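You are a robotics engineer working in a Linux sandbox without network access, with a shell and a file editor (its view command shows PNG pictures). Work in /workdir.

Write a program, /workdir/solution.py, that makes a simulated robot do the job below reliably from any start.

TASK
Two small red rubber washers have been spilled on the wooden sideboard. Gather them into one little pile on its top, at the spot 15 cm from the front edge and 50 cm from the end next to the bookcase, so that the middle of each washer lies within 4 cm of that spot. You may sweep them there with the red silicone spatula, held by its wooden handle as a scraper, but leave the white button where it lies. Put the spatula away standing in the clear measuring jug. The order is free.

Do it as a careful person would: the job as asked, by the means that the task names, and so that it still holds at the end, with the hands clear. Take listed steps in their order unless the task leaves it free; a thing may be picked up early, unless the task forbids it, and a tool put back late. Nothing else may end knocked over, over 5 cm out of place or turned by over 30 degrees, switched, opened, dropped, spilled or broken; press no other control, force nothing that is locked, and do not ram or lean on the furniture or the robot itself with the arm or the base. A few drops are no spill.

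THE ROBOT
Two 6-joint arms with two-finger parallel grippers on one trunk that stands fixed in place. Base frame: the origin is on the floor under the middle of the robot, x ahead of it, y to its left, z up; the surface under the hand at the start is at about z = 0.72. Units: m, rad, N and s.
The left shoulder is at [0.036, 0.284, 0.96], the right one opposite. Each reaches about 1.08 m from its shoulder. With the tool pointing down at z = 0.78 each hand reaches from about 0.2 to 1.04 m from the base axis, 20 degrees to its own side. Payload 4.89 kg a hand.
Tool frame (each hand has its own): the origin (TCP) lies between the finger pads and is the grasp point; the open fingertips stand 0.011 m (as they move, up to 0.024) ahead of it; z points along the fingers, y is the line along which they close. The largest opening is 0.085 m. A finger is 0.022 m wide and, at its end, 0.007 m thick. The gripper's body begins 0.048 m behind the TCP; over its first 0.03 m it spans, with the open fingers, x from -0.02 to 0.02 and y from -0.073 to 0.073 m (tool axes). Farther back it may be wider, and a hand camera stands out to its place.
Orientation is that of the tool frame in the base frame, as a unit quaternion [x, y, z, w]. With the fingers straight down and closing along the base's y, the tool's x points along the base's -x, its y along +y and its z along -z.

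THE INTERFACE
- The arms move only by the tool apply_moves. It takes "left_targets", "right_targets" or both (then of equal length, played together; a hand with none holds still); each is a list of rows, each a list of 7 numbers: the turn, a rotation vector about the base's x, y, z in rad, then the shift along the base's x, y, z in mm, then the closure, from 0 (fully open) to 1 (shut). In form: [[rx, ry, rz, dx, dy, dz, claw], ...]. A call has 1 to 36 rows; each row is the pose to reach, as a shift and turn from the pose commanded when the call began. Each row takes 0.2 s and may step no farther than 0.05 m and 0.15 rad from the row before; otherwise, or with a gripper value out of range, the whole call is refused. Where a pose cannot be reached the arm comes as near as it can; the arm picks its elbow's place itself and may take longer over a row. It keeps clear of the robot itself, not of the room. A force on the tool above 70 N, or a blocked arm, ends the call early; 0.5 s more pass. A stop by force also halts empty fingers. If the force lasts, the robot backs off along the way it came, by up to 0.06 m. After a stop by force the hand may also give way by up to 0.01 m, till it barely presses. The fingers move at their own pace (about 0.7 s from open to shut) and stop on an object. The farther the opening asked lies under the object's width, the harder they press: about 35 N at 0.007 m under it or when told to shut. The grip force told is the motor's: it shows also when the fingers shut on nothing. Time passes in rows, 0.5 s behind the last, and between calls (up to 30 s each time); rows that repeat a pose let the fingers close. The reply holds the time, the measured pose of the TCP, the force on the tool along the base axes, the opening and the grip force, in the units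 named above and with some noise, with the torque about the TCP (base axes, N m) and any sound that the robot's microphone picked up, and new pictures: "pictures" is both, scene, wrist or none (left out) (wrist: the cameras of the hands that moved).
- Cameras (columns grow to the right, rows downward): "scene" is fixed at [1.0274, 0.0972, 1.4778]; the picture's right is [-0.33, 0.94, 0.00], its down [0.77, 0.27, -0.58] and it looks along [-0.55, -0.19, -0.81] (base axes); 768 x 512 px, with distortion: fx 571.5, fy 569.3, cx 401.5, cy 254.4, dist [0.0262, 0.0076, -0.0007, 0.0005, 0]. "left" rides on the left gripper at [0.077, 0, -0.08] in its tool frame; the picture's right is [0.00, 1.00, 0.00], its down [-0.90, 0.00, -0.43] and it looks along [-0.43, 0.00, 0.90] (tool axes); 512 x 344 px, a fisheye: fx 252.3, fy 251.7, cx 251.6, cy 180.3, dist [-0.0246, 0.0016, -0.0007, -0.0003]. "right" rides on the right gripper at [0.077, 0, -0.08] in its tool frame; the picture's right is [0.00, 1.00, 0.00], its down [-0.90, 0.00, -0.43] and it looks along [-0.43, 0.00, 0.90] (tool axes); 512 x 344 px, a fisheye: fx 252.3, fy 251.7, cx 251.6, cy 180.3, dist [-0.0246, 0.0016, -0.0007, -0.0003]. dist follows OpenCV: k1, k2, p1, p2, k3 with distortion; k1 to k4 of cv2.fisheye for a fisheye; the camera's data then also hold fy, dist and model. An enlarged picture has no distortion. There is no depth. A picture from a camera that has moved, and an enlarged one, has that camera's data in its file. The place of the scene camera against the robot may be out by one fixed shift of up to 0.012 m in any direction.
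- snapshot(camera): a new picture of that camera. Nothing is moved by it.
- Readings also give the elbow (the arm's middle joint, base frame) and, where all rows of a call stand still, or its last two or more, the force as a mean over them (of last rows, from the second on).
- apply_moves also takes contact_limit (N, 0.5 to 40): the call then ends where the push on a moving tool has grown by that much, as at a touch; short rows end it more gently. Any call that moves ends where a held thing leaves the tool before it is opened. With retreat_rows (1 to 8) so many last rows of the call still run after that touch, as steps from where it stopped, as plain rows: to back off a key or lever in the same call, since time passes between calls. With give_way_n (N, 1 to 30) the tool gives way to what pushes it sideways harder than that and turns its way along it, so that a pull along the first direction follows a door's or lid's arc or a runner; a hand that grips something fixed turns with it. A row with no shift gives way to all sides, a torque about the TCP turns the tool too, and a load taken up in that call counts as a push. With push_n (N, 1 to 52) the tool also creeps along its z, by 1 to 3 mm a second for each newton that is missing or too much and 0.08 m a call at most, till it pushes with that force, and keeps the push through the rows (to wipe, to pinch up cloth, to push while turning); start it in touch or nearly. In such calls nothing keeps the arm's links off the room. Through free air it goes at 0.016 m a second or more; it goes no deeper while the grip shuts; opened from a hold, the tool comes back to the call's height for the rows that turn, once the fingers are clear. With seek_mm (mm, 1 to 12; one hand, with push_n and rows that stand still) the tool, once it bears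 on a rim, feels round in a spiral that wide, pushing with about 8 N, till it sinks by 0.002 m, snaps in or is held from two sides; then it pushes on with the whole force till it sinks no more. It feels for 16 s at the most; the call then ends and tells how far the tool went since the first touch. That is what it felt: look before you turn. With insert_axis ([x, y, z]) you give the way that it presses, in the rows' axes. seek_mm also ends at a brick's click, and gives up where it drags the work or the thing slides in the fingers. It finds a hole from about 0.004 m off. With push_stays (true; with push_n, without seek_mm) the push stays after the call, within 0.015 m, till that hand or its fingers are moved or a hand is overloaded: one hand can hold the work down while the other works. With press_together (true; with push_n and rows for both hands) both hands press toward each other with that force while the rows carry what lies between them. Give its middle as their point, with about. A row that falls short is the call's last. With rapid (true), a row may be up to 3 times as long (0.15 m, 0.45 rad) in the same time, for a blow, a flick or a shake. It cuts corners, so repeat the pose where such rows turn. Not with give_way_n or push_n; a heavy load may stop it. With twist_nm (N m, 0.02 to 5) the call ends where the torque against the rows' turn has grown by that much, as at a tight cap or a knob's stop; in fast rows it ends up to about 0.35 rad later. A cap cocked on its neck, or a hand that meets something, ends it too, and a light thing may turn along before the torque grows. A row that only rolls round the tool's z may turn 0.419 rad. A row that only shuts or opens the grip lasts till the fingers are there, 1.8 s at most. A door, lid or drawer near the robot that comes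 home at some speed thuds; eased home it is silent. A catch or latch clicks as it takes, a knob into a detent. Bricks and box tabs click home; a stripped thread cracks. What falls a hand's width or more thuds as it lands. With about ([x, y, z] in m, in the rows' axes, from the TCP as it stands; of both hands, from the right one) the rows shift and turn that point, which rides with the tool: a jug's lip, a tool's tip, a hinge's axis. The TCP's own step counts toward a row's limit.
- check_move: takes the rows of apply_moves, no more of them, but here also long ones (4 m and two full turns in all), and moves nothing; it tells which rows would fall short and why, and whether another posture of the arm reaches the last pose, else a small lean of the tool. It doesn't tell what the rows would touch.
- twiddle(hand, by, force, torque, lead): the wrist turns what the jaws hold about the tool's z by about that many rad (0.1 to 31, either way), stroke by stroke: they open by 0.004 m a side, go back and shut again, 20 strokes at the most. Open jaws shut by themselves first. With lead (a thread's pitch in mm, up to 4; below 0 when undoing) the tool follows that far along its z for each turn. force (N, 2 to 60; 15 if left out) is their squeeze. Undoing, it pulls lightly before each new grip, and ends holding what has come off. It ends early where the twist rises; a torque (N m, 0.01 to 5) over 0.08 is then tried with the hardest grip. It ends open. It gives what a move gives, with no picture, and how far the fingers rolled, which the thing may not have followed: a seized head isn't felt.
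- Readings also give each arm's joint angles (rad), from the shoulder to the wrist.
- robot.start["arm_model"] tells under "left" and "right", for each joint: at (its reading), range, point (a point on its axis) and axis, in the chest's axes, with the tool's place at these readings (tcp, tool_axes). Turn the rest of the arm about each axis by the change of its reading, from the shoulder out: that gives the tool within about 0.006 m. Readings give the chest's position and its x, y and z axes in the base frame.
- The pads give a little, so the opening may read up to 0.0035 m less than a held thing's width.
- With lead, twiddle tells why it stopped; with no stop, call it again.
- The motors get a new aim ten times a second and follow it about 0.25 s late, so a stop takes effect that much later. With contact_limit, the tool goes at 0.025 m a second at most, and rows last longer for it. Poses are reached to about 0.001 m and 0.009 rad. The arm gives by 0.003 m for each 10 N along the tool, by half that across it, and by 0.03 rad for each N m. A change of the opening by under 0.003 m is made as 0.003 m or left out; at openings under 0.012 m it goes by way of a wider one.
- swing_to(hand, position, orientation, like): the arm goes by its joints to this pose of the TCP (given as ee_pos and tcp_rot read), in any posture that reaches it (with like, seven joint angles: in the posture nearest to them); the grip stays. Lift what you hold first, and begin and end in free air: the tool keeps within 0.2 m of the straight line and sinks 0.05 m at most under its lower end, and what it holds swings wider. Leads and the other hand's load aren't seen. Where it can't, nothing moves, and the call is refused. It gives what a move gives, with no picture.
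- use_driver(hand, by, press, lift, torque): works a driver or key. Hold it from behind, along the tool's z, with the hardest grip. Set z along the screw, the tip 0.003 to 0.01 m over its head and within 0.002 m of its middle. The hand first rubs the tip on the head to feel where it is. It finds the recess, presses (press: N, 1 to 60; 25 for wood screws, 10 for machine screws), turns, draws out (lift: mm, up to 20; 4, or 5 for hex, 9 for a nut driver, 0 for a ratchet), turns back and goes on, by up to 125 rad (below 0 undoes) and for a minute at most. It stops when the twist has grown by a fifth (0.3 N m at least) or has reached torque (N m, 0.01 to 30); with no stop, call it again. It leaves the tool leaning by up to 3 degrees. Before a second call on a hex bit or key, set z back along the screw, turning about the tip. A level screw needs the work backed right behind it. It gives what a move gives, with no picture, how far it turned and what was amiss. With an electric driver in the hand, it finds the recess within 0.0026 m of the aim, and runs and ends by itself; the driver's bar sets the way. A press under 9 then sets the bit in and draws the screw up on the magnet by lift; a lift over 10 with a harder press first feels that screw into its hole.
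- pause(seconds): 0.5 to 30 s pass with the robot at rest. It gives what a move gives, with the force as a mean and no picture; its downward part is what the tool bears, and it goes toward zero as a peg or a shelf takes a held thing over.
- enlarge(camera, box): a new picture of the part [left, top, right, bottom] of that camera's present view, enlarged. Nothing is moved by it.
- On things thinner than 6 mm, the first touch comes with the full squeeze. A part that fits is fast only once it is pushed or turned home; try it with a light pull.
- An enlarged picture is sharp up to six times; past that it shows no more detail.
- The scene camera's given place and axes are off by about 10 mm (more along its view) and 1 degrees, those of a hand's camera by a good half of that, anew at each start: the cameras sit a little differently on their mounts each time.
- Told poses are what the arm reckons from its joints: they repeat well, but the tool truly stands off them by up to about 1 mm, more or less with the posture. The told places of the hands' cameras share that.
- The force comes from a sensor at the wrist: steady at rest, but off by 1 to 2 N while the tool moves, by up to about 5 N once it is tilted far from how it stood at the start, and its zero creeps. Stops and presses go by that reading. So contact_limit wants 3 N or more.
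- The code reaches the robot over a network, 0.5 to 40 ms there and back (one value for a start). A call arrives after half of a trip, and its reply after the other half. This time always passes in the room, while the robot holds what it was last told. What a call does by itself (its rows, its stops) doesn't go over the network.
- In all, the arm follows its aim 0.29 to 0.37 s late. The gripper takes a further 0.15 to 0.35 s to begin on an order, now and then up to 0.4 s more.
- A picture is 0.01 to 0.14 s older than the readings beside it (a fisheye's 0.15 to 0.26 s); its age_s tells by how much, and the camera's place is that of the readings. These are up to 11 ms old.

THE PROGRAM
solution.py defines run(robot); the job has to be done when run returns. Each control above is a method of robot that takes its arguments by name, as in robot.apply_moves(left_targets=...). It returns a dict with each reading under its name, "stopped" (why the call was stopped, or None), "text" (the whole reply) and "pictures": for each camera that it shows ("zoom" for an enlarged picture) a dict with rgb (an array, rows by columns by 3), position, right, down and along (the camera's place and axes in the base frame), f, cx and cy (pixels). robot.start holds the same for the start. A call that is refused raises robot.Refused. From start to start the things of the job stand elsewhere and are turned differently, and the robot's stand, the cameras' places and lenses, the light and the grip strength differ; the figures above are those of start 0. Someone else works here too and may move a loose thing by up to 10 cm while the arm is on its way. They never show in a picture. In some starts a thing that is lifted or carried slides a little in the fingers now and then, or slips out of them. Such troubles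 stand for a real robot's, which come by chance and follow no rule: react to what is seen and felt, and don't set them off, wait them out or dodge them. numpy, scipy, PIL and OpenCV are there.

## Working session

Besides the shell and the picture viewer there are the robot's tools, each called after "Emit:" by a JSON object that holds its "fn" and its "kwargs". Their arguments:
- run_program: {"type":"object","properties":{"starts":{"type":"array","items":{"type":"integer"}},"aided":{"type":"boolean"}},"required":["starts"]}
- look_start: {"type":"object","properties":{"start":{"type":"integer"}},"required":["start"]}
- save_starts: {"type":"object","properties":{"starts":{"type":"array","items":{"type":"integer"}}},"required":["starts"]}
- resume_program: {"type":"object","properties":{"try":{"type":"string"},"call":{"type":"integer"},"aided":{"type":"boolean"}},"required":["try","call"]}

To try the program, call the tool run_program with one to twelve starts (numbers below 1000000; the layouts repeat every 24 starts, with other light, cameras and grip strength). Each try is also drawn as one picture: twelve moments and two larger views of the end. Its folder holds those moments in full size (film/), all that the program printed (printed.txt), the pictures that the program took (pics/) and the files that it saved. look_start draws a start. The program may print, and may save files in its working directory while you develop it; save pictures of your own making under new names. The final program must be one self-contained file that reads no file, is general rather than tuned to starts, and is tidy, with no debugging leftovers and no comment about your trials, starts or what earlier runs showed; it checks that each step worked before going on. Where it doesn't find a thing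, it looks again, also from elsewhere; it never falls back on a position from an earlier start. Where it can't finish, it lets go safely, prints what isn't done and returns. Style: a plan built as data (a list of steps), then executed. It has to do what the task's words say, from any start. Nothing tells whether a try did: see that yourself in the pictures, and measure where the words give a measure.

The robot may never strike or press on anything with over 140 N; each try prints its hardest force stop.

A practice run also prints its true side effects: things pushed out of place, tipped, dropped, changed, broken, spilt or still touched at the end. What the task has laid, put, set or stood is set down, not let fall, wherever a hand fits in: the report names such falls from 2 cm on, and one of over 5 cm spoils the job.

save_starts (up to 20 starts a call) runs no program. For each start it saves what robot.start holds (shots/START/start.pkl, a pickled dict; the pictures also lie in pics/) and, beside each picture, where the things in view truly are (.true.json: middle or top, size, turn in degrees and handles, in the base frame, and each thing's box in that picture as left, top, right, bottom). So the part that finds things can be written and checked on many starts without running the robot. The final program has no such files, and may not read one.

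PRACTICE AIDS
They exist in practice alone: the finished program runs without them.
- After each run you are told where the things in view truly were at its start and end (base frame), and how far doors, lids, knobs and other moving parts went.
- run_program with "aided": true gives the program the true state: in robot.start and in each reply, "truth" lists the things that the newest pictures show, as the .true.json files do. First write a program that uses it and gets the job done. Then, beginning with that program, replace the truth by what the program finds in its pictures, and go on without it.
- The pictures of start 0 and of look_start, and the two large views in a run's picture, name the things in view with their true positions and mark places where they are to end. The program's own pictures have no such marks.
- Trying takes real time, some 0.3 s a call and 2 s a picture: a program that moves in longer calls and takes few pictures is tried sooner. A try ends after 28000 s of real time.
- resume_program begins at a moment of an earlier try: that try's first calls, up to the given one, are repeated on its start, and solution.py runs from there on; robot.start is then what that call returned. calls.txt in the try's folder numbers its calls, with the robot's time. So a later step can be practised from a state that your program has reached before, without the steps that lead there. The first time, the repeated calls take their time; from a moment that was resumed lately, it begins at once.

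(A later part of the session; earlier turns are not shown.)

```bash
cd /workdir && cat dev/base.py dev/exp_survey.py dev/exp_push.py dev/t_rough.py dev/cam.py dev/meas.py dev/mont.py; cat tab.py; python3 tab.py
```

```text
import numpy as np, cv2
from scipy.spatial.transform import Rotation

UP = np.array([0.0, 0.0, 1.0])
def unit(a):
    a = np.asarray(a, float)
    return a / np.linalg.norm(a, axis=-1, keepdims=True)
def pose_of(position, x, z):
    z = unit(z); y = unit(np.cross(z, x))
    T = np.eye(4); T[:3, :3] = np.column_stack([np.cross(y, z), y, z]); T[:3, 3] = position
    return T
class Arm:
    UPPER, FORE, SIDE, WRIST, HAND = 0.425, 0.392, 0.134, 0.100, 0.242
    def __init__(self, name, start):
        self.name = name
        self.base = np.array(start['chest position']) + start['arm_model'][name]['point'][0]
        self.side = -self.SIDE if name == 'left' else self.SIDE
    def frame(self, p, z):
        w = p - self.HAND * z
        d = w - self.base
        r = np.hypot(d[..., 0], d[..., 1])
        ang = np.arctan2(d[..., 1], d[..., 0]) - np.arcsin(np.clip(self.side / r, -1, 1))
        e = np.stack([np.cos(ang), np.sin(ang), 0 * ang], -1)
        n = np.cross(UP, e)
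        return w, e, n, unit(np.cross(z, n))
    def roll(self, T):
        z = T[..., :3, 2]; a = self.frame(T[..., :3, 3], z)[3]; x = -T[..., :3, 0]
        return np.arctan2(np.sum(np.cross(a, x) * z, -1), np.sum(a * x, -1))
    def reach(self, T):
        w, e, n, a = self.frame(T[..., :3, 3], T[..., :3, 2])
        return np.linalg.norm(w - self.WRIST * a - self.side * n - self.base, axis=-1)
    def between(self, A, B, s):
        s = np.asarray(s)[:, None]
        p = A[:3, 3] + s * (B[:3, 3] - A[:3, 3]); z = unit(A[:3, 2] + s * (B[:3, 2] - A[:3, 2]))
        r = self.roll(A) + s * (self.roll(B) - self.roll(A))
        a = self.frame(p, z)[3]
        x = -(a * np.cos(r) + np.cross(z, a) * np.sin(r))
        T = np.tile(np.eye(4), (len(s), 1, 1))
        T[:, :3, 0], T[:, :3, 1], T[:, :3, 2], T[:, :3, 3] = x, np.cross(z, x), z, p
        return T
class Rob:
    def __init__(self, robot):
        self.robot = robot; self.last = robot.start
        self.arm = {n: Arm(n, robot.start) for n in ('left', 'right')}
        self.claw = {'left': 0.0, 'right': 0.0}
    def pose(self, h):
        T = np.eye(4); T[:3, :3] = Rotation.from_quat(self.last[h + '_tcp_rot']).as_matrix(); T[:3, 3] = self.last[h + '_ee_pos']
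        return T
    def go(self, h, B, step=0.035, hold=2, **kw):
        A = self.pose(h); arm = self.arm[h]
        P = arm.between(A, B, np.linspace(0, 1, 21))
        turn = Rotation.from_matrix(P[1:, :3, :3] @ P[:-1, :3, :3].transpose(0, 2, 1)).magnitude().max() * 20
        n = int(np.ceil(max(np.linalg.norm(B[:3, 3] - A[:3, 3]) / step, turn / 0.11, 1)))
        P = arm.between(A, B, np.r_[np.arange(1, n + 1) / n, np.ones(hold)])
        for i in range(0, len(P), 24):
            A = self.pose(h); Q = P[i:i + 24]
            rows = np.column_stack([Rotation.from_matrix(Q[:, :3, :3] @ A[:3, :3].T).as_rotvec(), 1000 * (Q[:, :3, 3] - A[:3, 3]), np.full(len(Q), self.claw[h])])
            k = dict(kw)
            if i + 24 < len(P): k.pop('pictures', None)
            self.last = self.robot.apply_moves(**{h + '_targets': rows.tolist()}, **k)
            if self.last['stopped']:
                break
        return self.last
    def grip(self, h, c):
        self.claw[h] = c
        self.last = self.robot.apply_moves(**{h + '_targets': [[0, 0, 0, 0, 0, 0, c]] * 2})
def true_frame(truth):
    t = [t for t in truth if t['name'] == 'teak sideboard top'][0]
    a = np.radians(t['yaw']); U = -np.array([np.cos(a), np.sin(a), 0]); V = np.array([U[1], -U[0], 0])
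    return np.array(t['top']) - 0.80 * U - 0.2225 * V, U, V
import pickle
def run(robot):
    R = Rob(robot)
    O, U, V = true_frame(robot.start['truth']) if any(t['name']=='teak sideboard top' for t in robot.start['truth']) else (None,)*3
    if O is None:
        m=[t for t in robot.start['truth'] if t['name']=='metronome'][0]
        a=np.radians(m['yaw']); U=-np.array([np.cos(a),np.sin(a),0]); V=np.array([U[1],-U[0],0]); O=np.array(m['centre'][:2]+[0.72])-0.18*U-0.219*V
    at = lambda u, v, h: O + u * U + v * V + h * UP
    shots = [('start', robot.start['pictures'], robot.start['truth'])]
    def keep(n, r): shots.append((n, r['pictures'], r.get('truth')))
    for h in ('right', 'left'):
        T = R.pose(h); T[2, 3] = 1.10; R.go(h, T, hold=0)
    def look(h, u, v, hh, yaw, lean=0.0):
        d = np.cos(yaw) * V + np.sin(yaw) * U
        T = pose_of(at(u, v, hh), -d, -UP * np.cos(lean) + d * np.sin(lean))
        print(h, u, v, 'reach %.3f roll %.0f' % (R.arm[h].reach(T), np.degrees(R.arm[h].roll(T))))
        keep(h, R.go(h, T, pictures='wrist'))
    def park(h):
        b = R.arm[h].base
        R.go(h, pose_of(b + [0.35, R.arm[h].side, 0.42], [-1, 0, 0], -UP))
    park('left')
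    look('right', 0.20, 0.02, 0.36, 0.0)
    look('right', 0.40, 0.15, 0.36, 1.2)
    park('right')
    keep('scene', robot.snapshot(camera='scene'))
    look('left', 0.85, 0.08, 0.36, 0.0)
    look('left', 0.70, 0.12, 0.34, -1.3)
    look('left', 0.45, 0.02, 0.30, 0.0)
    look('left', 0.25, 0.10, 0.34, 1.3)
    look('left', 0.18, -0.02, 0.34, -0.3)
    pickle.dump(dict(frame=(O,U,V), shots=shots), open('survey.pkl', 'wb'))
def run(robot):
    R = Rob(robot); tr = robot.start['truth']
    O, U, V = true_frame(tr)
    at = lambda u, v, h: O + u * U + v * V + h * UP
    get = lambda n, t=None: [x for x in (t or tr) if x['name'] == n]
    def go(T, **k): return R.go('left', T, **k)
    def up(T, d):
        T = T.copy(); T[2, 3] += d; return T
    T = R.pose('right'); T[2, 3] = 1.12; R.go('right', T, hold=0)
    R.go('right', pose_of(R.arm['right'].base + [0.35, 0.134, 0.42], [-1, 0, 0], -UP))
    s = get('silicone spatula')[0]; a = np.radians(s['yaw']); d = np.array([np.cos(a), np.sin(a), 0]); c = np.array(s['centre'])
    lean = np.radians(60)
    tip = c + 0.133 * d; tip[2] = 0.7265
    p = tip - 0.230 * d; p[2] = 0.72 + 0.0215
    G = pose_of(p, UP, d * np.sin(lean) - UP * np.cos(lean))
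    R.claw['left'] = 0.5
    go(up(G, 0.2)); go(up(G, 0.03)); go(G, step=0.005)
    R.grip('left', 1.0)
    G[:3, 3] -= 0.065 * d; go(up(G, 0.003), step=0.01); go(G); R.grip('left', 0.5)
    s = get('silicone spatula', robot.snapshot(camera='scene')['truth'])[0]; print(s)
    a = np.radians(s['yaw']); d = np.array([np.cos(a), np.sin(a), 0]); tip = np.array(s['centre']) + 0.133 * d; tip[2] = 0.7265
    z = d * np.sin(lean) - UP * np.cos(lean)
    G = pose_of(tip - 0.230 * d - 0.005 * z, UP, z); go(G, step=0.005); print(R.last['left_force'])
    R.grip('left', 1.0); print(R.last['left_grip_width'], R.last['left_force'])
    hold = np.linalg.inv(R.pose('left')) @ pose_of(tip, UP, d)
    piv = hold[:3, 3] - 0.23 * hold[:3, 2]
    go(up(G, 0.04)); r = go(up(G, 0.15), pictures='wrist')
    w = min([np.array(x['centre']) for x in get('tap washer')], key=lambda w: w[1])
    other = max([np.array(x['centre']) for x in get('tap washer')], key=lambda w: w[1])
    def update(r):
        nonlocal hold
        s = get('silicone spatula', r['truth'])[0]
        c = (np.linalg.inv(R.pose('left')) @ np.r_[s['centre'], 1])[:3]
        ax = unit(c - piv); hold = pose_of(c + 0.133 * ax, [1, 0, 0], ax)
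        return 'alpha %.1f L %.4f' % (np.degrees(np.arctan2(ax[0], ax[2])), np.linalg.norm(hold[:3, 3] - piv))
    def washer():
        for cam in ('right', 'scene', 'left'):
            ws = [np.array(x['centre']) for x in get('tap washer', robot.snapshot(camera=cam)['truth'])]
            ws = [x for x in ws if np.linalg.norm(x - other) > 0.01]
            if ws: return ws[0]
    print(update(r))
    for tilt, clear, step in EXPS:
        w0 = w * [1, 1, 0] + [0, 0, 0.72]
        u0 = (w0 - O) @ U
        sgn = 1 if u0 < 0.44 else (-1 if u0 > 0.56 else sgn); w1 = at(u0 + 0.085 * sgn, 0.11, 0)
        e = unit(w1 - w0); t = np.radians(tilt)
        face = e if FACE * (e @ U) > 0 else -e
        ax = -UP * np.cos(t) + e * np.sin(t)
        blade = lambda p: pose_of(p, face, ax) @ np.linalg.inv(hold)
        a0 = update(go(up(blade(w0 - 0.03 * e), 0.03), pictures='wrist'))
        B = blade(w0 - 0.03 * e); go(up(B, 0.006))
        r = go(up(B, -0.008), step=0.001, contact_limit=3)
        dz = R.pose('left')[2, 3] - B[2, 3]
        r = go(up(B, dz + clear), hold=1); f0 = np.array(r['left_force']); t0 = np.array(r['left_wrist_torque'])
        E = up(blade(w1 - 0.014 * e), dz + clear)
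        r = go(E, step=step, pictures='wrist', contact_limit=3.5); st = 'STOP' if r['stopped'] else ''; f1 = r['left_force'] - f0; t1 = r['left_wrist_torque'] - t0
        a1 = update(r); sp = get('silicone spatula', r['truth'])[0]
        E = R.pose('left'); E[:3, 3] -= 0.01 * e; go(up(E, 0.002), hold=0); go(up(E, 0.04), hold=0)
        w = washer()
        if w is None: print('lost'); return
        print('tilt %d clear %.1f dir %+d| dz %.1f | short %.0f side %.0f of %.0f wz %.3f| %s -> %s' % (tilt, clear * 1000, np.sign(e @ U), dz * 1000, 1000 * (w1 - w) @ e, 1000 * (w - w1) @ np.cross(UP, e), 1000 * np.linalg.norm(w1 - w0), w[2], a0, a1), np.round(f1, 1), np.round(t1, 2), st)
FACE = 1
EXPS = [(t, c / 1000, 0.005) for t, c in [(0, 0), (0, 0.7), (0, 1.4), (8, 0.7), (8, 1.4), (8, 2.1), (16, 1.0), (16, 2.0), (-8, 0), (-8, 0.7)] for k in range(4)]
import pickle,json,time
exec(open('/workdir/src/p1_geometry.py').read()); exec(open('/workdir/src/p2_vision.py').read())
def tp(d,h):
    T=np.eye(4); T[:3,:3]=Rotation.from_quat(d[h+'_tcp_rot']).as_matrix(); T[:3,3]=d[h+'_ee_pos']; return T
def truth(s):
    T={}
    for c in ['scene','left','right']:
        for t in json.load(open(f'/workdir/shots/{s%24}/pics/000_{c}.true.json'))['things']: T[(t['name'],tuple(t.get('centre',t.get('top'))))]=t
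    return list(T.values())
def true_board(s):
    m=[t for t in truth(s) if t['name']=='metronome'][0]; a=np.radians(m['yaw']); U=-heading(a); V=np.array([U[1],-U[0],0])
    return Sideboard(np.array(m['centre'][:2]+[0.72])-0.18*U-0.219*V,V,0.445)
if __name__=='__main__':
  for s in range(24):
    d=pickle.load(open(f'/workdir/shots/{s}/start.pkl','rb')); t=time.time()
    errors={c:np.zeros(6) for c in('left','right','scene')}
    body=np.vstack([Arm(h,d).balls(tp(d,h),0.085) for h in HANDS])
    views=[View(c,p,errors,body) for c,p in d['pictures'].items()]
    b=rough_sideboard(views); T=true_board(s); e=find_end(views,b)
    print(s,'ang %.1f'%np.degrees(azimuth(b.backward)-azimuth(T.backward)),'back %.3f'%(T.local(b.at(0.5,b.depth))[1]-0.445),'end %.3f'%T.local(e.at(0,0.22))[0],'%.1fs'%(time.time()-t))
import numpy as np, cv2, pickle
def project(c, P):
    d = np.asarray(P, float) - c['position']
    x, y, z = d @ c['right'], d @ c['down'], d @ c['along']
    k = c.get('dist')
    if c.get('model') == 'fisheye':
        r = np.hypot(x, y) + 1e-12; t = np.arctan2(r, z); t2 = t * t
        s = t * (1 + t2 * (k[0] + t2 * (k[1] + t2 * (k[2] + t2 * k[3])))) / r
        a, b = x * s, y * s; ok = t < 1.1
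    else:
        ok = z > 0.02; zz = np.where(ok, z, 1); a, b = x / zz, y / zz
        if k is not None:
            r2 = a * a + b * b; s = 1 + r2 * (k[0] + r2 * (k[1] + r2 * k[4]))
            a, b = a * s + 2 * k[2] * a * b + k[3] * (r2 + 2 * a * a), b * s + k[2] * (r2 + 2 * b * b) + 2 * k[3] * a * b
    px = np.stack([c['cx'] + c['f'] * a, c['cy'] + c.get('fy', c['f']) * b], -1)
    px[~ok] = -1000
    return px
def ortho(c, O, U, V, ur=(-0.15, 1.3), vr=(-0.12, 0.55), res=0.002, h=0):
    u = np.arange(*ur, res); v = np.arange(*vr, res)
    P = O + u[None, :, None] * U + v[:, None, None] * V + [0, 0, h]
    px = project(c, P).astype(np.float32)
    return cv2.remap(c['rgb'], px[..., 0], px[..., 1], cv2.INTER_LINEAR)
import sys; sys.path.insert(0,'/workdir/dev')
from cam import *
import json
from PIL import Image
from scipy.optimize import least_squares
from scipy.spatial.transform import Rotation
def load(run,n):
    c=json.load(open(f'/workdir/runs/{run}/pics/{n}.json')); c={k:(np.array(v) if isinstance(v,list) else v) for k,v in c.items()}
    c['rgb']=np.array(Image.open(f'/workdir/runs/{run}/pics/{n}.png').convert('RGB')); return c
def fix(c,e):
    A=np.column_stack([c['right'],c['down'],c['along']]); B=A@Rotation.from_rotvec(e[:3]).as_matrix()
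    return dict(c,position=c['position']+A@e[3:],right=B[:,0],down=B[:,1],along=B[:,2])
import sys
from PIL import Image
def mont(files,out='/tmp/a.png',cols=3,size=(512,344)):
    rows=(len(files)+cols-1)//cols
    M=Image.new('RGB',(cols*size[0],rows*size[1]))
    for i,f in enumerate(files): M.paste(Image.open(f).convert('RGB').resize(size),((i%cols)*size[0],(i//cols)*size[1]))
    M.save(out)
if __name__=='__main__':
    d=sys.argv[1]; mont([f'{d}/pics/{n}.png' for n in sys.argv[2:]])
import json,pickle,numpy as np,glob
for s in range(24):
    T={}
    for c in ['scene','left','right']:
        j=json.load(open(f'shots/{s}/pics/000_{c}.true.json'))
        for t in j['things']:
            T[(t['name'],tuple(t.get('centre',t.get('top'))))]=t
    d=pickle.load(open(f'shots/{s}/start.pkl','rb'))
    print('---',s,'cam',d['pictures']['scene']['position'],d['pictures']['scene']['f'],'L',d['left_ee_pos'],'R',d['right_ee_pos'])
    for (n,c),t in sorted(T.items()):
        if 'metronome ' in n or 'drawer' in n: continue
        print('   ',n,c,t.get('size'),t.get('yaw'),t.get('handles',''))
--- 0 cam [1.0274 0.0972 1.4778] 571.5 L [0.6351, 0.1827, 0.9889] R [0.4565, -0.3266, 0.9414]
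    coat button (0.682, -0.378, 0.722) [0.024, 0.024, 0.004] 45.0 
    measuring jug (0.74, -0.011, 0.792) [0.173, 0.12, 0.145] 47.0 [[0.795, 0.048, 0.8]]
    metronome (0.53, -0.417, 0.825) [0.113, 0.113, 0.21] -135.0 
    silicone spatula (0.798, -0.167, 0.726) [0.266, 0.054, 0.013] -122.0 [[0.824, -0.126, 0.727]]
    tap washer (0.567, -0.197, 0.722) [0.024, 0.024, 0.004] -36.0 
    tap washer (0.638, -0.115, 0.722) [0.024, 0.024, 0.004] -48.0 
    teak sideboard top (0.971, 0.019, 0.72) [1.54, 0.438] -135.0 
    water jug (0.73, -0.022, 0.724) [0.072, 0.072] 47.0 
--- 1 cam [0.8785 0.2344 1.4889] 578.1 L [0.5512, 0.1011, 1.0423] R [0.5831, -0.373, 1.0233]
    coat button (0.645, -0.416, 0.722) [0.024, 0.024, 0.004] 45.0 
    measuring jug (0.761, -0.006, 0.792) [0.173, 0.12, 0.145] -125.0 [[0.715, -0.072, 0.8]]
    metronome (0.53, -0.417, 0.825) [0.113, 0.113, 0.21] -135.0 
    silicone spatula (0.784, -0.199, 0.726) [0.266, 0.054, 0.013] -150.0 [[0.827, -0.175, 0.727]]
    tap washer (0.53, -0.251, 0.722) [0.024, 0.024, 0.004] 99.0 
    tap washer (0.633, -0.163, 0.722) [0.024, 0.024, 0.004] 151.0 
    teak sideboard top (0.971, 0.019, 0.72) [1.54, 0.438] -135.0 
    water jug (0.769, 0.005, 0.724) [0.072, 0.072] -125.0 
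--- 2 cam [1.0227 0.4417 1.5648] 485.8 L [0.6574, 0.2214, 1.0236] R [0.5942, -0.276, 0.9376]
    coat button (0.696, -0.365, 0.722) [0.024, 0.024, 0.004] 45.0 
    metronome (0.53, -0.417, 0.825) [0.113, 0.113, 0.21] -135.0 
    silicone spatula (0.822, -0.18, 0.726) [0.266, 0.054, 0.013] -123.0 [[0.848, -0.138, 0.727]]
    tap washer (0.529, -0.255, 0.722) [0.024, 0.024, 0.004] 114.0 
    tap washer (0.807, 0.046, 0.722) [0.024, 0.024, 0.004] 88.0 
    teak sideboard top (0.971, 0.019, 0.72) [1.54, 0.438] -135.0 
    water jug (1.039, 0.155, 0.724) [0.072, 0.072] -86.0 
--- 3 cam [0.8263 0.4746 1.6566] 515.4 L [0.5489, 0.1141, 0.9683] R [0.6277, -0.3695, 1.0086]
    coat button (0.667, -0.393, 0.722) [0.024, 0.024, 0.004] 45.0 
    metronome (0.53, -0.417, 0.825) [0.113, 0.113, 0.21] -135.0 
    silicone spatula (0.737, -0.072, 0.726) [0.266, 0.054, 0.013] 133.0 [[0.77, -0.108, 0.727]]
    tap washer (0.364, -0.415, 0.722) [0.024, 0.024, 0.004] -102.0 
    tap washer (0.626, -0.173, 0.722) [0.024, 0.024, 0.004] -67.0 
    teak sideboard top (0.971, 0.019, 0.72) [1.54, 0.438] -135.0 
    water jug (1.051, 0.141, 0.724) [0.072, 0.072] -151.0 
--- 4 cam [1.0548 0.5591 1.4705] 585.0 L [0.6314, 0.2524, 0.9638] R [0.5836, -0.2696, 0.9647]
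    coat button (0.803, -0.257, 0.722) [0.024, 0.024, 0.004] 45.0 
    measuring jug (1.001, 0.244, 0.792) [0.173, 0.12, 0.145] 86.0 [[1.006, 0.324, 0.8]]
    metronome (0.53, -0.417, 0.825) [0.113, 0.113, 0.21] -135.0 
    silicone spatula (0.919, -0.095, 0.726) [0.266, 0.054, 0.013] -166.0 [[0.967, -0.083, 0.727]]
    tap washer (0.56, -0.209, 0.722) [0.024, 0.024, 0.004] 129.0 
    tap washer (0.756, 0.015, 0.722) [0.024, 0.024, 0.004] -46.0 
    teak sideboard top (0.971, 0.019, 0.72) [1.54, 0.438] -135.0 
    water jug (1.0, 0.229, 0.724) [0.072, 0.072] 86.0 
--- 5 cam [1.0052 0.2656 1.5636] 489.8 L [0.6437, 0.0635, 0.9852] R [0.6687, -0.4386, 1.0259]
    coat button (0.625, -0.436, 0.722) [0.024, 0.024, 0.004] 45.0 
    measuring jug (0.902, 0.037, 0.792) [0.173, 0.12, 0.145] 106.0 [[0.88, 0.115, 0.8]]
    metronome (0.495, -0.453, 0.825) [0.113, 0.113, 0.21] -135.0 
    silicone spatula (0.773, -0.107, 0.726) [0.266, 0.054, 0.013] 112.0 [[0.792, -0.152, 0.727]]
    tap washer (0.358, -0.393, 0.722) [0.024, 0.024, 0.004] 2.0 
    tap washer (0.568, -0.188, 0.722) [0.024, 0.024, 0.004] 105.0 
    teak sideboard top (0.935, -0.016, 0.72) [1.54, 0.438] -135.0 
    water jug (0.906, 0.023, 0.724) [0.072, 0.072] 106.0 
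--- 6 cam [0.9193 0.4363 1.5708] 636.0 L [0.6726, 0.275, 0.9944] R [0.5762, -0.2572, 0.9351]
    coat button (0.738, -0.323, 0.722) [0.024, 0.024, 0.004] 45.0 
    measuring jug (1.001, 0.185, 0.792) [0.173, 0.12, 0.145] 102.0 [[0.984, 0.264, 0.8]]
    metronome (0.566, -0.382, 0.825) [0.113, 0.113, 0.21] -135.0 
    silicone spatula (0.931, -0.086, 0.726) [0.266, 0.054, 0.013] 106.0 [[0.944, -0.133, 0.727]]
    tap washer (0.624, -0.161, 0.722) [0.024, 0.024, 0.004] 22.0 
    tap washer (0.678, -0.098, 0.722) [0.024, 0.024, 0.004] 41.0 
    teak sideboard top (1.006, 0.054, 0.72) [1.54, 0.438] -135.0 
    water jug (1.004, 0.171, 0.724) [0.072, 0.072] 102.0 
--- 7 cam [1.4194 0.4312 1.5385] 704.9 L [0.5258, 0.1944, 0.9818] R [0.5895, -0.3829, 0.9606]
    coat button (0.74, -0.32, 0.722) [0.024, 0.024, 0.004] 45.0 
    measuring jug (0.821, 0.084, 0.792) [0.173, 0.12, 0.145] -65.0 [[0.855, 0.011, 0.8]]
    metronome (0.566, -0.382, 0.825) [0.113, 0.113, 0.21] -135.0 
    silicone spatula (0.87, -0.096, 0.726) [0.266, 0.054, 0.013] 39.0 [[0.832, -0.127, 0.727]]
    tap washer (0.63, -0.131, 0.722) [0.024, 0.024, 0.004] 75.0 
    tap washer (0.699, -0.082, 0.722) [0.024, 0.024, 0.004] 163.0 
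    teak sideboard top (1.006, 0.054, 0.72) [1.54, 0.438] -135.0 
    water jug (0.815, 0.097, 0.724) [0.072, 0.072] -65.0 
--- 8 cam [0.7783 0.6056 1.5171] 670.5 L [0.5804, 0.2554, 0.9527] R [0.5789, -0.2401, 0.9367]
    coat button (0.784, -0.276, 0.722) [0.024, 0.024, 0.004] 45.0 
    metronome (0.53, -0.417, 0.825) [0.113, 0.113, 0.21] -135.0 
    silicone spatula (1.021, 0.037, 0.726) [0.266, 0.054, 0.013] 152.0 [[1.064, 0.014, 0.727]]
    tap washer (0.598, -0.163, 0.722) [0.024, 0.024, 0.004] -91.0 
    tap washer (0.746, -0.043, 0.722) [0.024, 0.024, 0.004] -69.0 
    teak sideboard top (0.971, 0.019, 0.72) [1.54, 0.438] -135.0 
    water jug (1.054, 0.223, 0.724) [0.072, 0.072] 129.0 
--- 9 cam [1.0705 0.5009 1.4778] 517.4 L [0.5879, 0.1536, 0.9731] R [0.5977, -0.3399, 1.0166]
    coat button (0.786, -0.275, 0.722) [0.024, 0.024, 0.004] 45.0 
    metronome (0.53, -0.417, 0.825) [0.113, 0.113, 0.21] -135.0 
    silicone spatula (0.89, -0.106, 0.726) [0.266, 0.054, 0.013] 119.0 [[0.914, -0.148, 0.727]]
    tap washer (0.568, -0.223, 0.722) [0.024, 0.024, 0.004] -143.0 
    tap washer (0.661, -0.114, 0.722) [0.024, 0.024, 0.004] -45.0 
    teak sideboard top (0.971, 0.019, 0.72) [1.54, 0.438] -135.0 
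    water jug (1.058, 0.117, 0.724) [0.072, 0.072] -109.0 
--- 10 cam [ 0.9144 -0.0385  1.7481] 616.6 L [0.6827, 0.3214, 1.033] R [0.5921, -0.3029, 0.9744]
    coat button (0.827, -0.234, 0.722) [0.024, 0.024, 0.004] 45.0 
    metronome (0.566, -0.382, 0.825) [0.113, 0.113, 0.21] -135.0 
    silicone spatula (1.002, 0.003, 0.726) [0.266, 0.054, 0.013] -123.0 [[1.028, 0.045, 0.727]]
    tap washer (0.629, -0.149, 0.722) [0.024, 0.024, 0.004] 45.0 
    tap washer (0.733, -0.06, 0.722) [0.024, 0.024, 0.004] -97.0 
    teak sideboard top (1.006, 0.054, 0.72) [1.54, 0.438] -135.0 
    water jug (1.069, 0.295, 0.724) [0.072, 0.072] -55.0 
--- 11 cam [1.1746 0.821  1.6267] 704.9 L [0.61, 0.2737, 0.9586] R [0.714, -0.3237, 0.9931]
    coat button (0.778, -0.283, 0.722) [0.024, 0.024, 0.004] 45.0 
    measuring jug (0.979, 0.245, 0.792) [0.173, 0.12, 0.145] 55.0 [[1.025, 0.311, 0.8]]
    metronome (0.53, -0.417, 0.825) [0.113, 0.113, 0.21] -135.0 
    silicone spatula (0.977, 0.044, 0.726) [0.266, 0.054, 0.013] 47.0 [[0.944, 0.008, 0.727]]
    tap washer (0.624, -0.18, 0.722) [0.024, 0.024, 0.004] 98.0 
    tap washer (0.756, -0.059, 0.722) [0.024, 0.024, 0.004] 1.0 
    teak sideboard top (0.971, 0.019, 0.72) [1.54, 0.438] -135.0 
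    water jug (0.97, 0.233, 0.724) [0.072, 0.072] 55.0 
--- 12 cam [1.2081 0.3519 1.3409] 587.6 L [0.6387, 0.1903, 0.961] R [0.5189, -0.2936, 0.9476]
    coat button (0.699, -0.362, 0.722) [0.024, 0.024, 0.004] 45.0 
    metronome (0.53, -0.417, 0.825) [0.113, 0.113, 0.21] -135.0 
    silicone spatula (0.799, 0.102, 0.726) [0.266, 0.054, 0.013] -130.0 [[0.831, 0.139, 0.727]]
    tap washer (0.621, -0.168, 0.722) [0.024, 0.024, 0.004] -54.0 
    tap washer (0.786, -0.008, 0.722) [0.024, 0.024, 0.004] 31.0 
    teak sideboard top (0.971, 0.019, 0.72) [1.54, 0.438] -135.0 
    water jug (0.937, -0.105, 0.724) [0.072, 0.072] -127.0 
--- 13 cam [ 0.2543 -0.0148  1.7649] 704.9 L [0.5492, 0.1097, 1.0315] R [0.6538, -0.4559, 1.0445]
    coat button (0.665, -0.395, 0.722) [0.024, 0.024, 0.004] 45.0 
    metronome (0.53, -0.417, 0.825) [0.113, 0.113, 0.21] -135.0 
    silicone spatula (0.732, -0.073, 0.726) [0.266, 0.054, 0.013] -45.0 [[0.697, -0.038, 0.727]]
    tap washer (0.353, -0.402, 0.722) [0.024, 0.024, 0.004] 130.0 
    tap washer (0.628, -0.13, 0.722) [0.024, 0.024, 0.004] 93.0 
    teak sideboard top (0.971, 0.019, 0.72) [1.54, 0.438] -135.0 
    water jug (0.938, 0.104, 0.724) [0.072, 0.072] -115.0 
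--- 14 cam [1.2893 0.2379 1.4254] 536.7 L [0.6476, 0.1933, 0.9675] R [0.6546, -0.3069, 0.962]
    coat button (0.771, -0.29, 0.722) [0.024, 0.024, 0.004] 45.0 
    measuring jug (0.928, 0.197, 0.792) [0.173, 0.12, 0.145] 52.0 [[0.977, 0.26, 0.8]]
    metronome (0.53, -0.417, 0.825) [0.113, 0.113, 0.21] -135.0 
    silicone spatula (0.912, 0.007, 0.726) [0.266, 0.054, 0.013] 135.0 [[0.947, -0.028, 0.727]]
    tap washer (0.503, -0.272, 0.722) [0.024, 0.024, 0.004] -38.0 
    tap washer (0.786, -0.013, 0.722) [0.024, 0.024, 0.004] 21.0 
    teak sideboard top (0.971, 0.019, 0.72) [1.54, 0.438] -135.0 
    water jug (0.919, 0.186, 0.724) [0.072, 0.072] 52.0 
--- 15 cam [1.0571 0.2708 1.5142] 512.7 L [0.535, 0.1681, 0.954] R [0.6709, -0.3791, 0.9541]
    coat button (0.688, -0.373, 0.722) [0.024, 0.024, 0.004] 45.0 
    metronome (0.495, -0.453, 0.825) [0.113, 0.113, 0.21] -135.0 
    silicone spatula (0.739, -0.08, 0.726) [0.266, 0.054, 0.013] -44.0 [[0.703, -0.046, 0.727]]
    tap washer (0.558, -0.193, 0.722) [0.024, 0.024, 0.004] -141.0 
    tap washer (0.809, 0.058, 0.722) [0.024, 0.024, 0.004] 106.0 
    teak sideboard top (0.936, -0.016, 0.72) [1.54, 0.438] -135.0 
    water jug (0.988, -0.005, 0.724) [0.072, 0.072] -66.0 
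--- 16 cam [0.9235 0.3577 1.3764] 605.7 L [0.6456, 0.1704, 0.9926] R [0.6022, -0.349, 1.0318]
    coat button (0.619, -0.442, 0.722) [0.024, 0.024, 0.004] 45.0 
    measuring jug (0.841, -0.047, 0.792) [0.173, 0.12, 0.145] -28.0 [[0.912, -0.084, 0.8]]
    metronome (0.495, -0.453, 0.825) [0.113, 0.113, 0.21] -135.0 
    silicone spatula (0.76, -0.145, 0.726) [0.266, 0.054, 0.013] 135.0 [[0.795, -0.18, 0.727]]
    tap washer (0.554, -0.24, 0.722) [0.024, 0.024, 0.004] -114.0 
    tap washer (0.62, -0.145, 0.722) [0.024, 0.024, 0.004] 108.0 
    teak sideboard top (0.935, -0.016, 0.72) [1.54, 0.438] -135.0 
--- 17 cam [1.1181 0.5286 1.2963] 589.2 L [0.6737, 0.2504, 0.9598] R [0.5792, -0.2565, 1.0228]
    coat button (0.704, -0.357, 0.722) [0.024, 0.024, 0.004] 45.0 
    measuring jug (0.996, 0.052, 0.792) [0.173, 0.12, 0.145] -152.0 [[0.925, 0.014, 0.8]]
    metronome (0.53, -0.417, 0.825) [0.113, 0.113, 0.21] -135.0 
    silicone spatula (0.769, -0.014, 0.726) [0.266, 0.054, 0.013] 132.0 [[0.802, -0.051, 0.727]]
    tap washer (0.533, -0.233, 0.722) [0.024, 0.024, 0.004] -46.0 
    tap washer (0.701, -0.054, 0.722) [0.024, 0.024, 0.004] 162.0 
--- 18 cam [1.0909 0.843  1.7396] 704.9 L [0.7246, 0.3252, 1.0065] R [0.5825, -0.1978, 0.9389]
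    coat button (0.831, -0.23, 0.722) [0.024, 0.024, 0.004] 45.0 
    measuring jug (1.05, 0.25, 0.792) [0.173, 0.12, 0.145] 144.0 [[0.985, 0.298, 0.8]]
    metronome (0.566, -0.382, 0.825) [0.113, 0.113, 0.21] -135.0 
    silicone spatula (0.935, -0.011, 0.726) [0.266, 0.054, 0.013] -147.0 [[0.976, 0.015, 0.727]]
    tap washer (0.568, -0.187, 0.722) [0.024, 0.024, 0.004] 7.0 
    tap washer (0.778, 0.035, 0.722) [0.024, 0.024, 0.004] 139.0 
    teak sideboard top (1.006, 0.054, 0.72) [1.54, 0.438] -135.0 
--- 19 cam [0.8102 0.7369 1.4909] 651.8 L [0.5064, 0.2402, 1.0137] R [0.6945, -0.2751, 0.9797]
    coat button (0.826, -0.235, 0.722) [0.024, 0.024, 0.004] 45.0 
    metronome (0.566, -0.382, 0.825) [0.113, 0.113, 0.21] -135.0 
    silicone spatula (0.94, 0.139, 0.726) [0.266, 0.054, 0.013] -56.0 [[0.912, 0.18, 0.727]]
    tap washer (0.522, -0.236, 0.722) [0.024, 0.024, 0.004] -63.0 
    tap washer (0.765, 0.004, 0.722) [0.024, 0.024, 0.004] 67.0 
    teak sideboard top (1.006, 0.054, 0.72) [1.54, 0.438] -135.0 
    water jug (1.066, 0.242, 0.724) [0.072, 0.072] -16.0 
--- 20 cam [0.6865 0.1764 1.7874] 625.2 L [0.546, 0.1267, 0.9875] R [0.6929, -0.3893, 0.9488]
    coat button (0.651, -0.41, 0.722) [0.024, 0.024, 0.004] 45.0 
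    metronome (0.53, -0.417, 0.825) [0.113, 0.113, 0.21] -135.0 
    silicone spatula (0.782, -0.201, 0.726) [0.266, 0.054, 0.013] -131.0 [[0.814, -0.164, 0.727]]
    tap washer (0.505, -0.274, 0.722) [0.024, 0.024, 0.004] -40.0 
    tap washer (0.683, -0.085, 0.722) [0.024, 0.024, 0.004] -67.0 
    teak sideboard top (0.971, 0.019, 0.72) [1.54, 0.438] -135.0 
    water jug (1.049, 0.21, 0.724) [0.072, 0.072] 154.0 
--- 21 cam [0.7168 1.0598 1.465 ] 491.5 L [0.4076, 0.6242, 0.9719] R [0.5575, 0.0592, 1.0287]
    coat button (0.75, 0.209, 0.722) [0.024, 0.024, 0.004] 90.0 
    measuring jug (0.802, 0.73, 0.792) [0.173, 0.12, 0.145] -64.0 [[0.838, 0.658, 0.8]]
    metronome (0.67, 0.08, 0.825) [0.113, 0.113, 0.21] -90.0 
    silicone spatula (0.536, 0.579, 0.726) [0.266, 0.054, 0.013] -139.0 [[0.573, 0.611, 0.727]]
    tap washer (0.536, 0.202, 0.722) [0.024, 0.024, 0.004] 153.0 
    tap washer (0.554, 0.301, 0.722) [0.024, 0.024, 0.004] 145.0 
    teak sideboard top (0.673, 0.7, 0.72) [1.54, 0.438] -90.0 
    water jug (0.796, 0.743, 0.724) [0.072, 0.072] -64.0 
--- 22 cam [1.3783 0.6964 1.5146] 704.9 L [0.6594, 0.0769, 0.9473] R [0.6269, -0.4395, 0.9781]
    coat button (0.692, -0.369, 0.722) [0.024, 0.024, 0.004] 45.0 
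    measuring jug (1.017, 0.031, 0.792) [0.173, 0.12, 0.145] -118.0 [[0.979, -0.04, 0.8]]
    metronome (0.53, -0.417, 0.825) [0.113, 0.113, 0.21] -135.0 
    silicone spatula (0.851, -0.177, 0.726) [0.266, 0.054, 0.013] 82.0 [[0.843, -0.226, 0.727]]
    tap washer (0.347, -0.456, 0.722) [0.024, 0.024, 0.004] 109.0 
    tap washer (0.626, -0.15, 0.722) [0.024, 0.024, 0.004] -26.0 
    teak sideboard top (0.971, 0.019, 0.72) [1.54, 0.438] -135.0 
    water jug (1.024, 0.044, 0.724) [0.072, 0.072] -118.0 
--- 23 cam [1.2755 0.3149 1.3142] 551.2 L [0.6555, 0.2971, 1.0353] R [0.4951, -0.2622, 0.9774]
    coat button (0.747, -0.313, 0.722) [0.024, 0.024, 0.004] 45.0 
    measuring jug (0.946, 0.161, 0.792) [0.173, 0.12, 0.145] 34.0 [[1.013, 0.206, 0.8]]
    metronome (0.601, -0.347, 0.825) [0.113, 0.113, 0.21] -135.0 
    silicone spatula (0.714, -0.093, 0.726) [0.266, 0.054, 0.013] 130.0 [[0.745, -0.131, 0.727]]
    tap washer (0.549, -0.229, 0.722) [0.024, 0.024, 0.004] 45.0 
    tap washer (0.762, -0.016, 0.722) [0.024, 0.024, 0.004] 45.0 
    teak sideboard top (1.042, 0.09, 0.72) [1.54, 0.438] -135.0 
```

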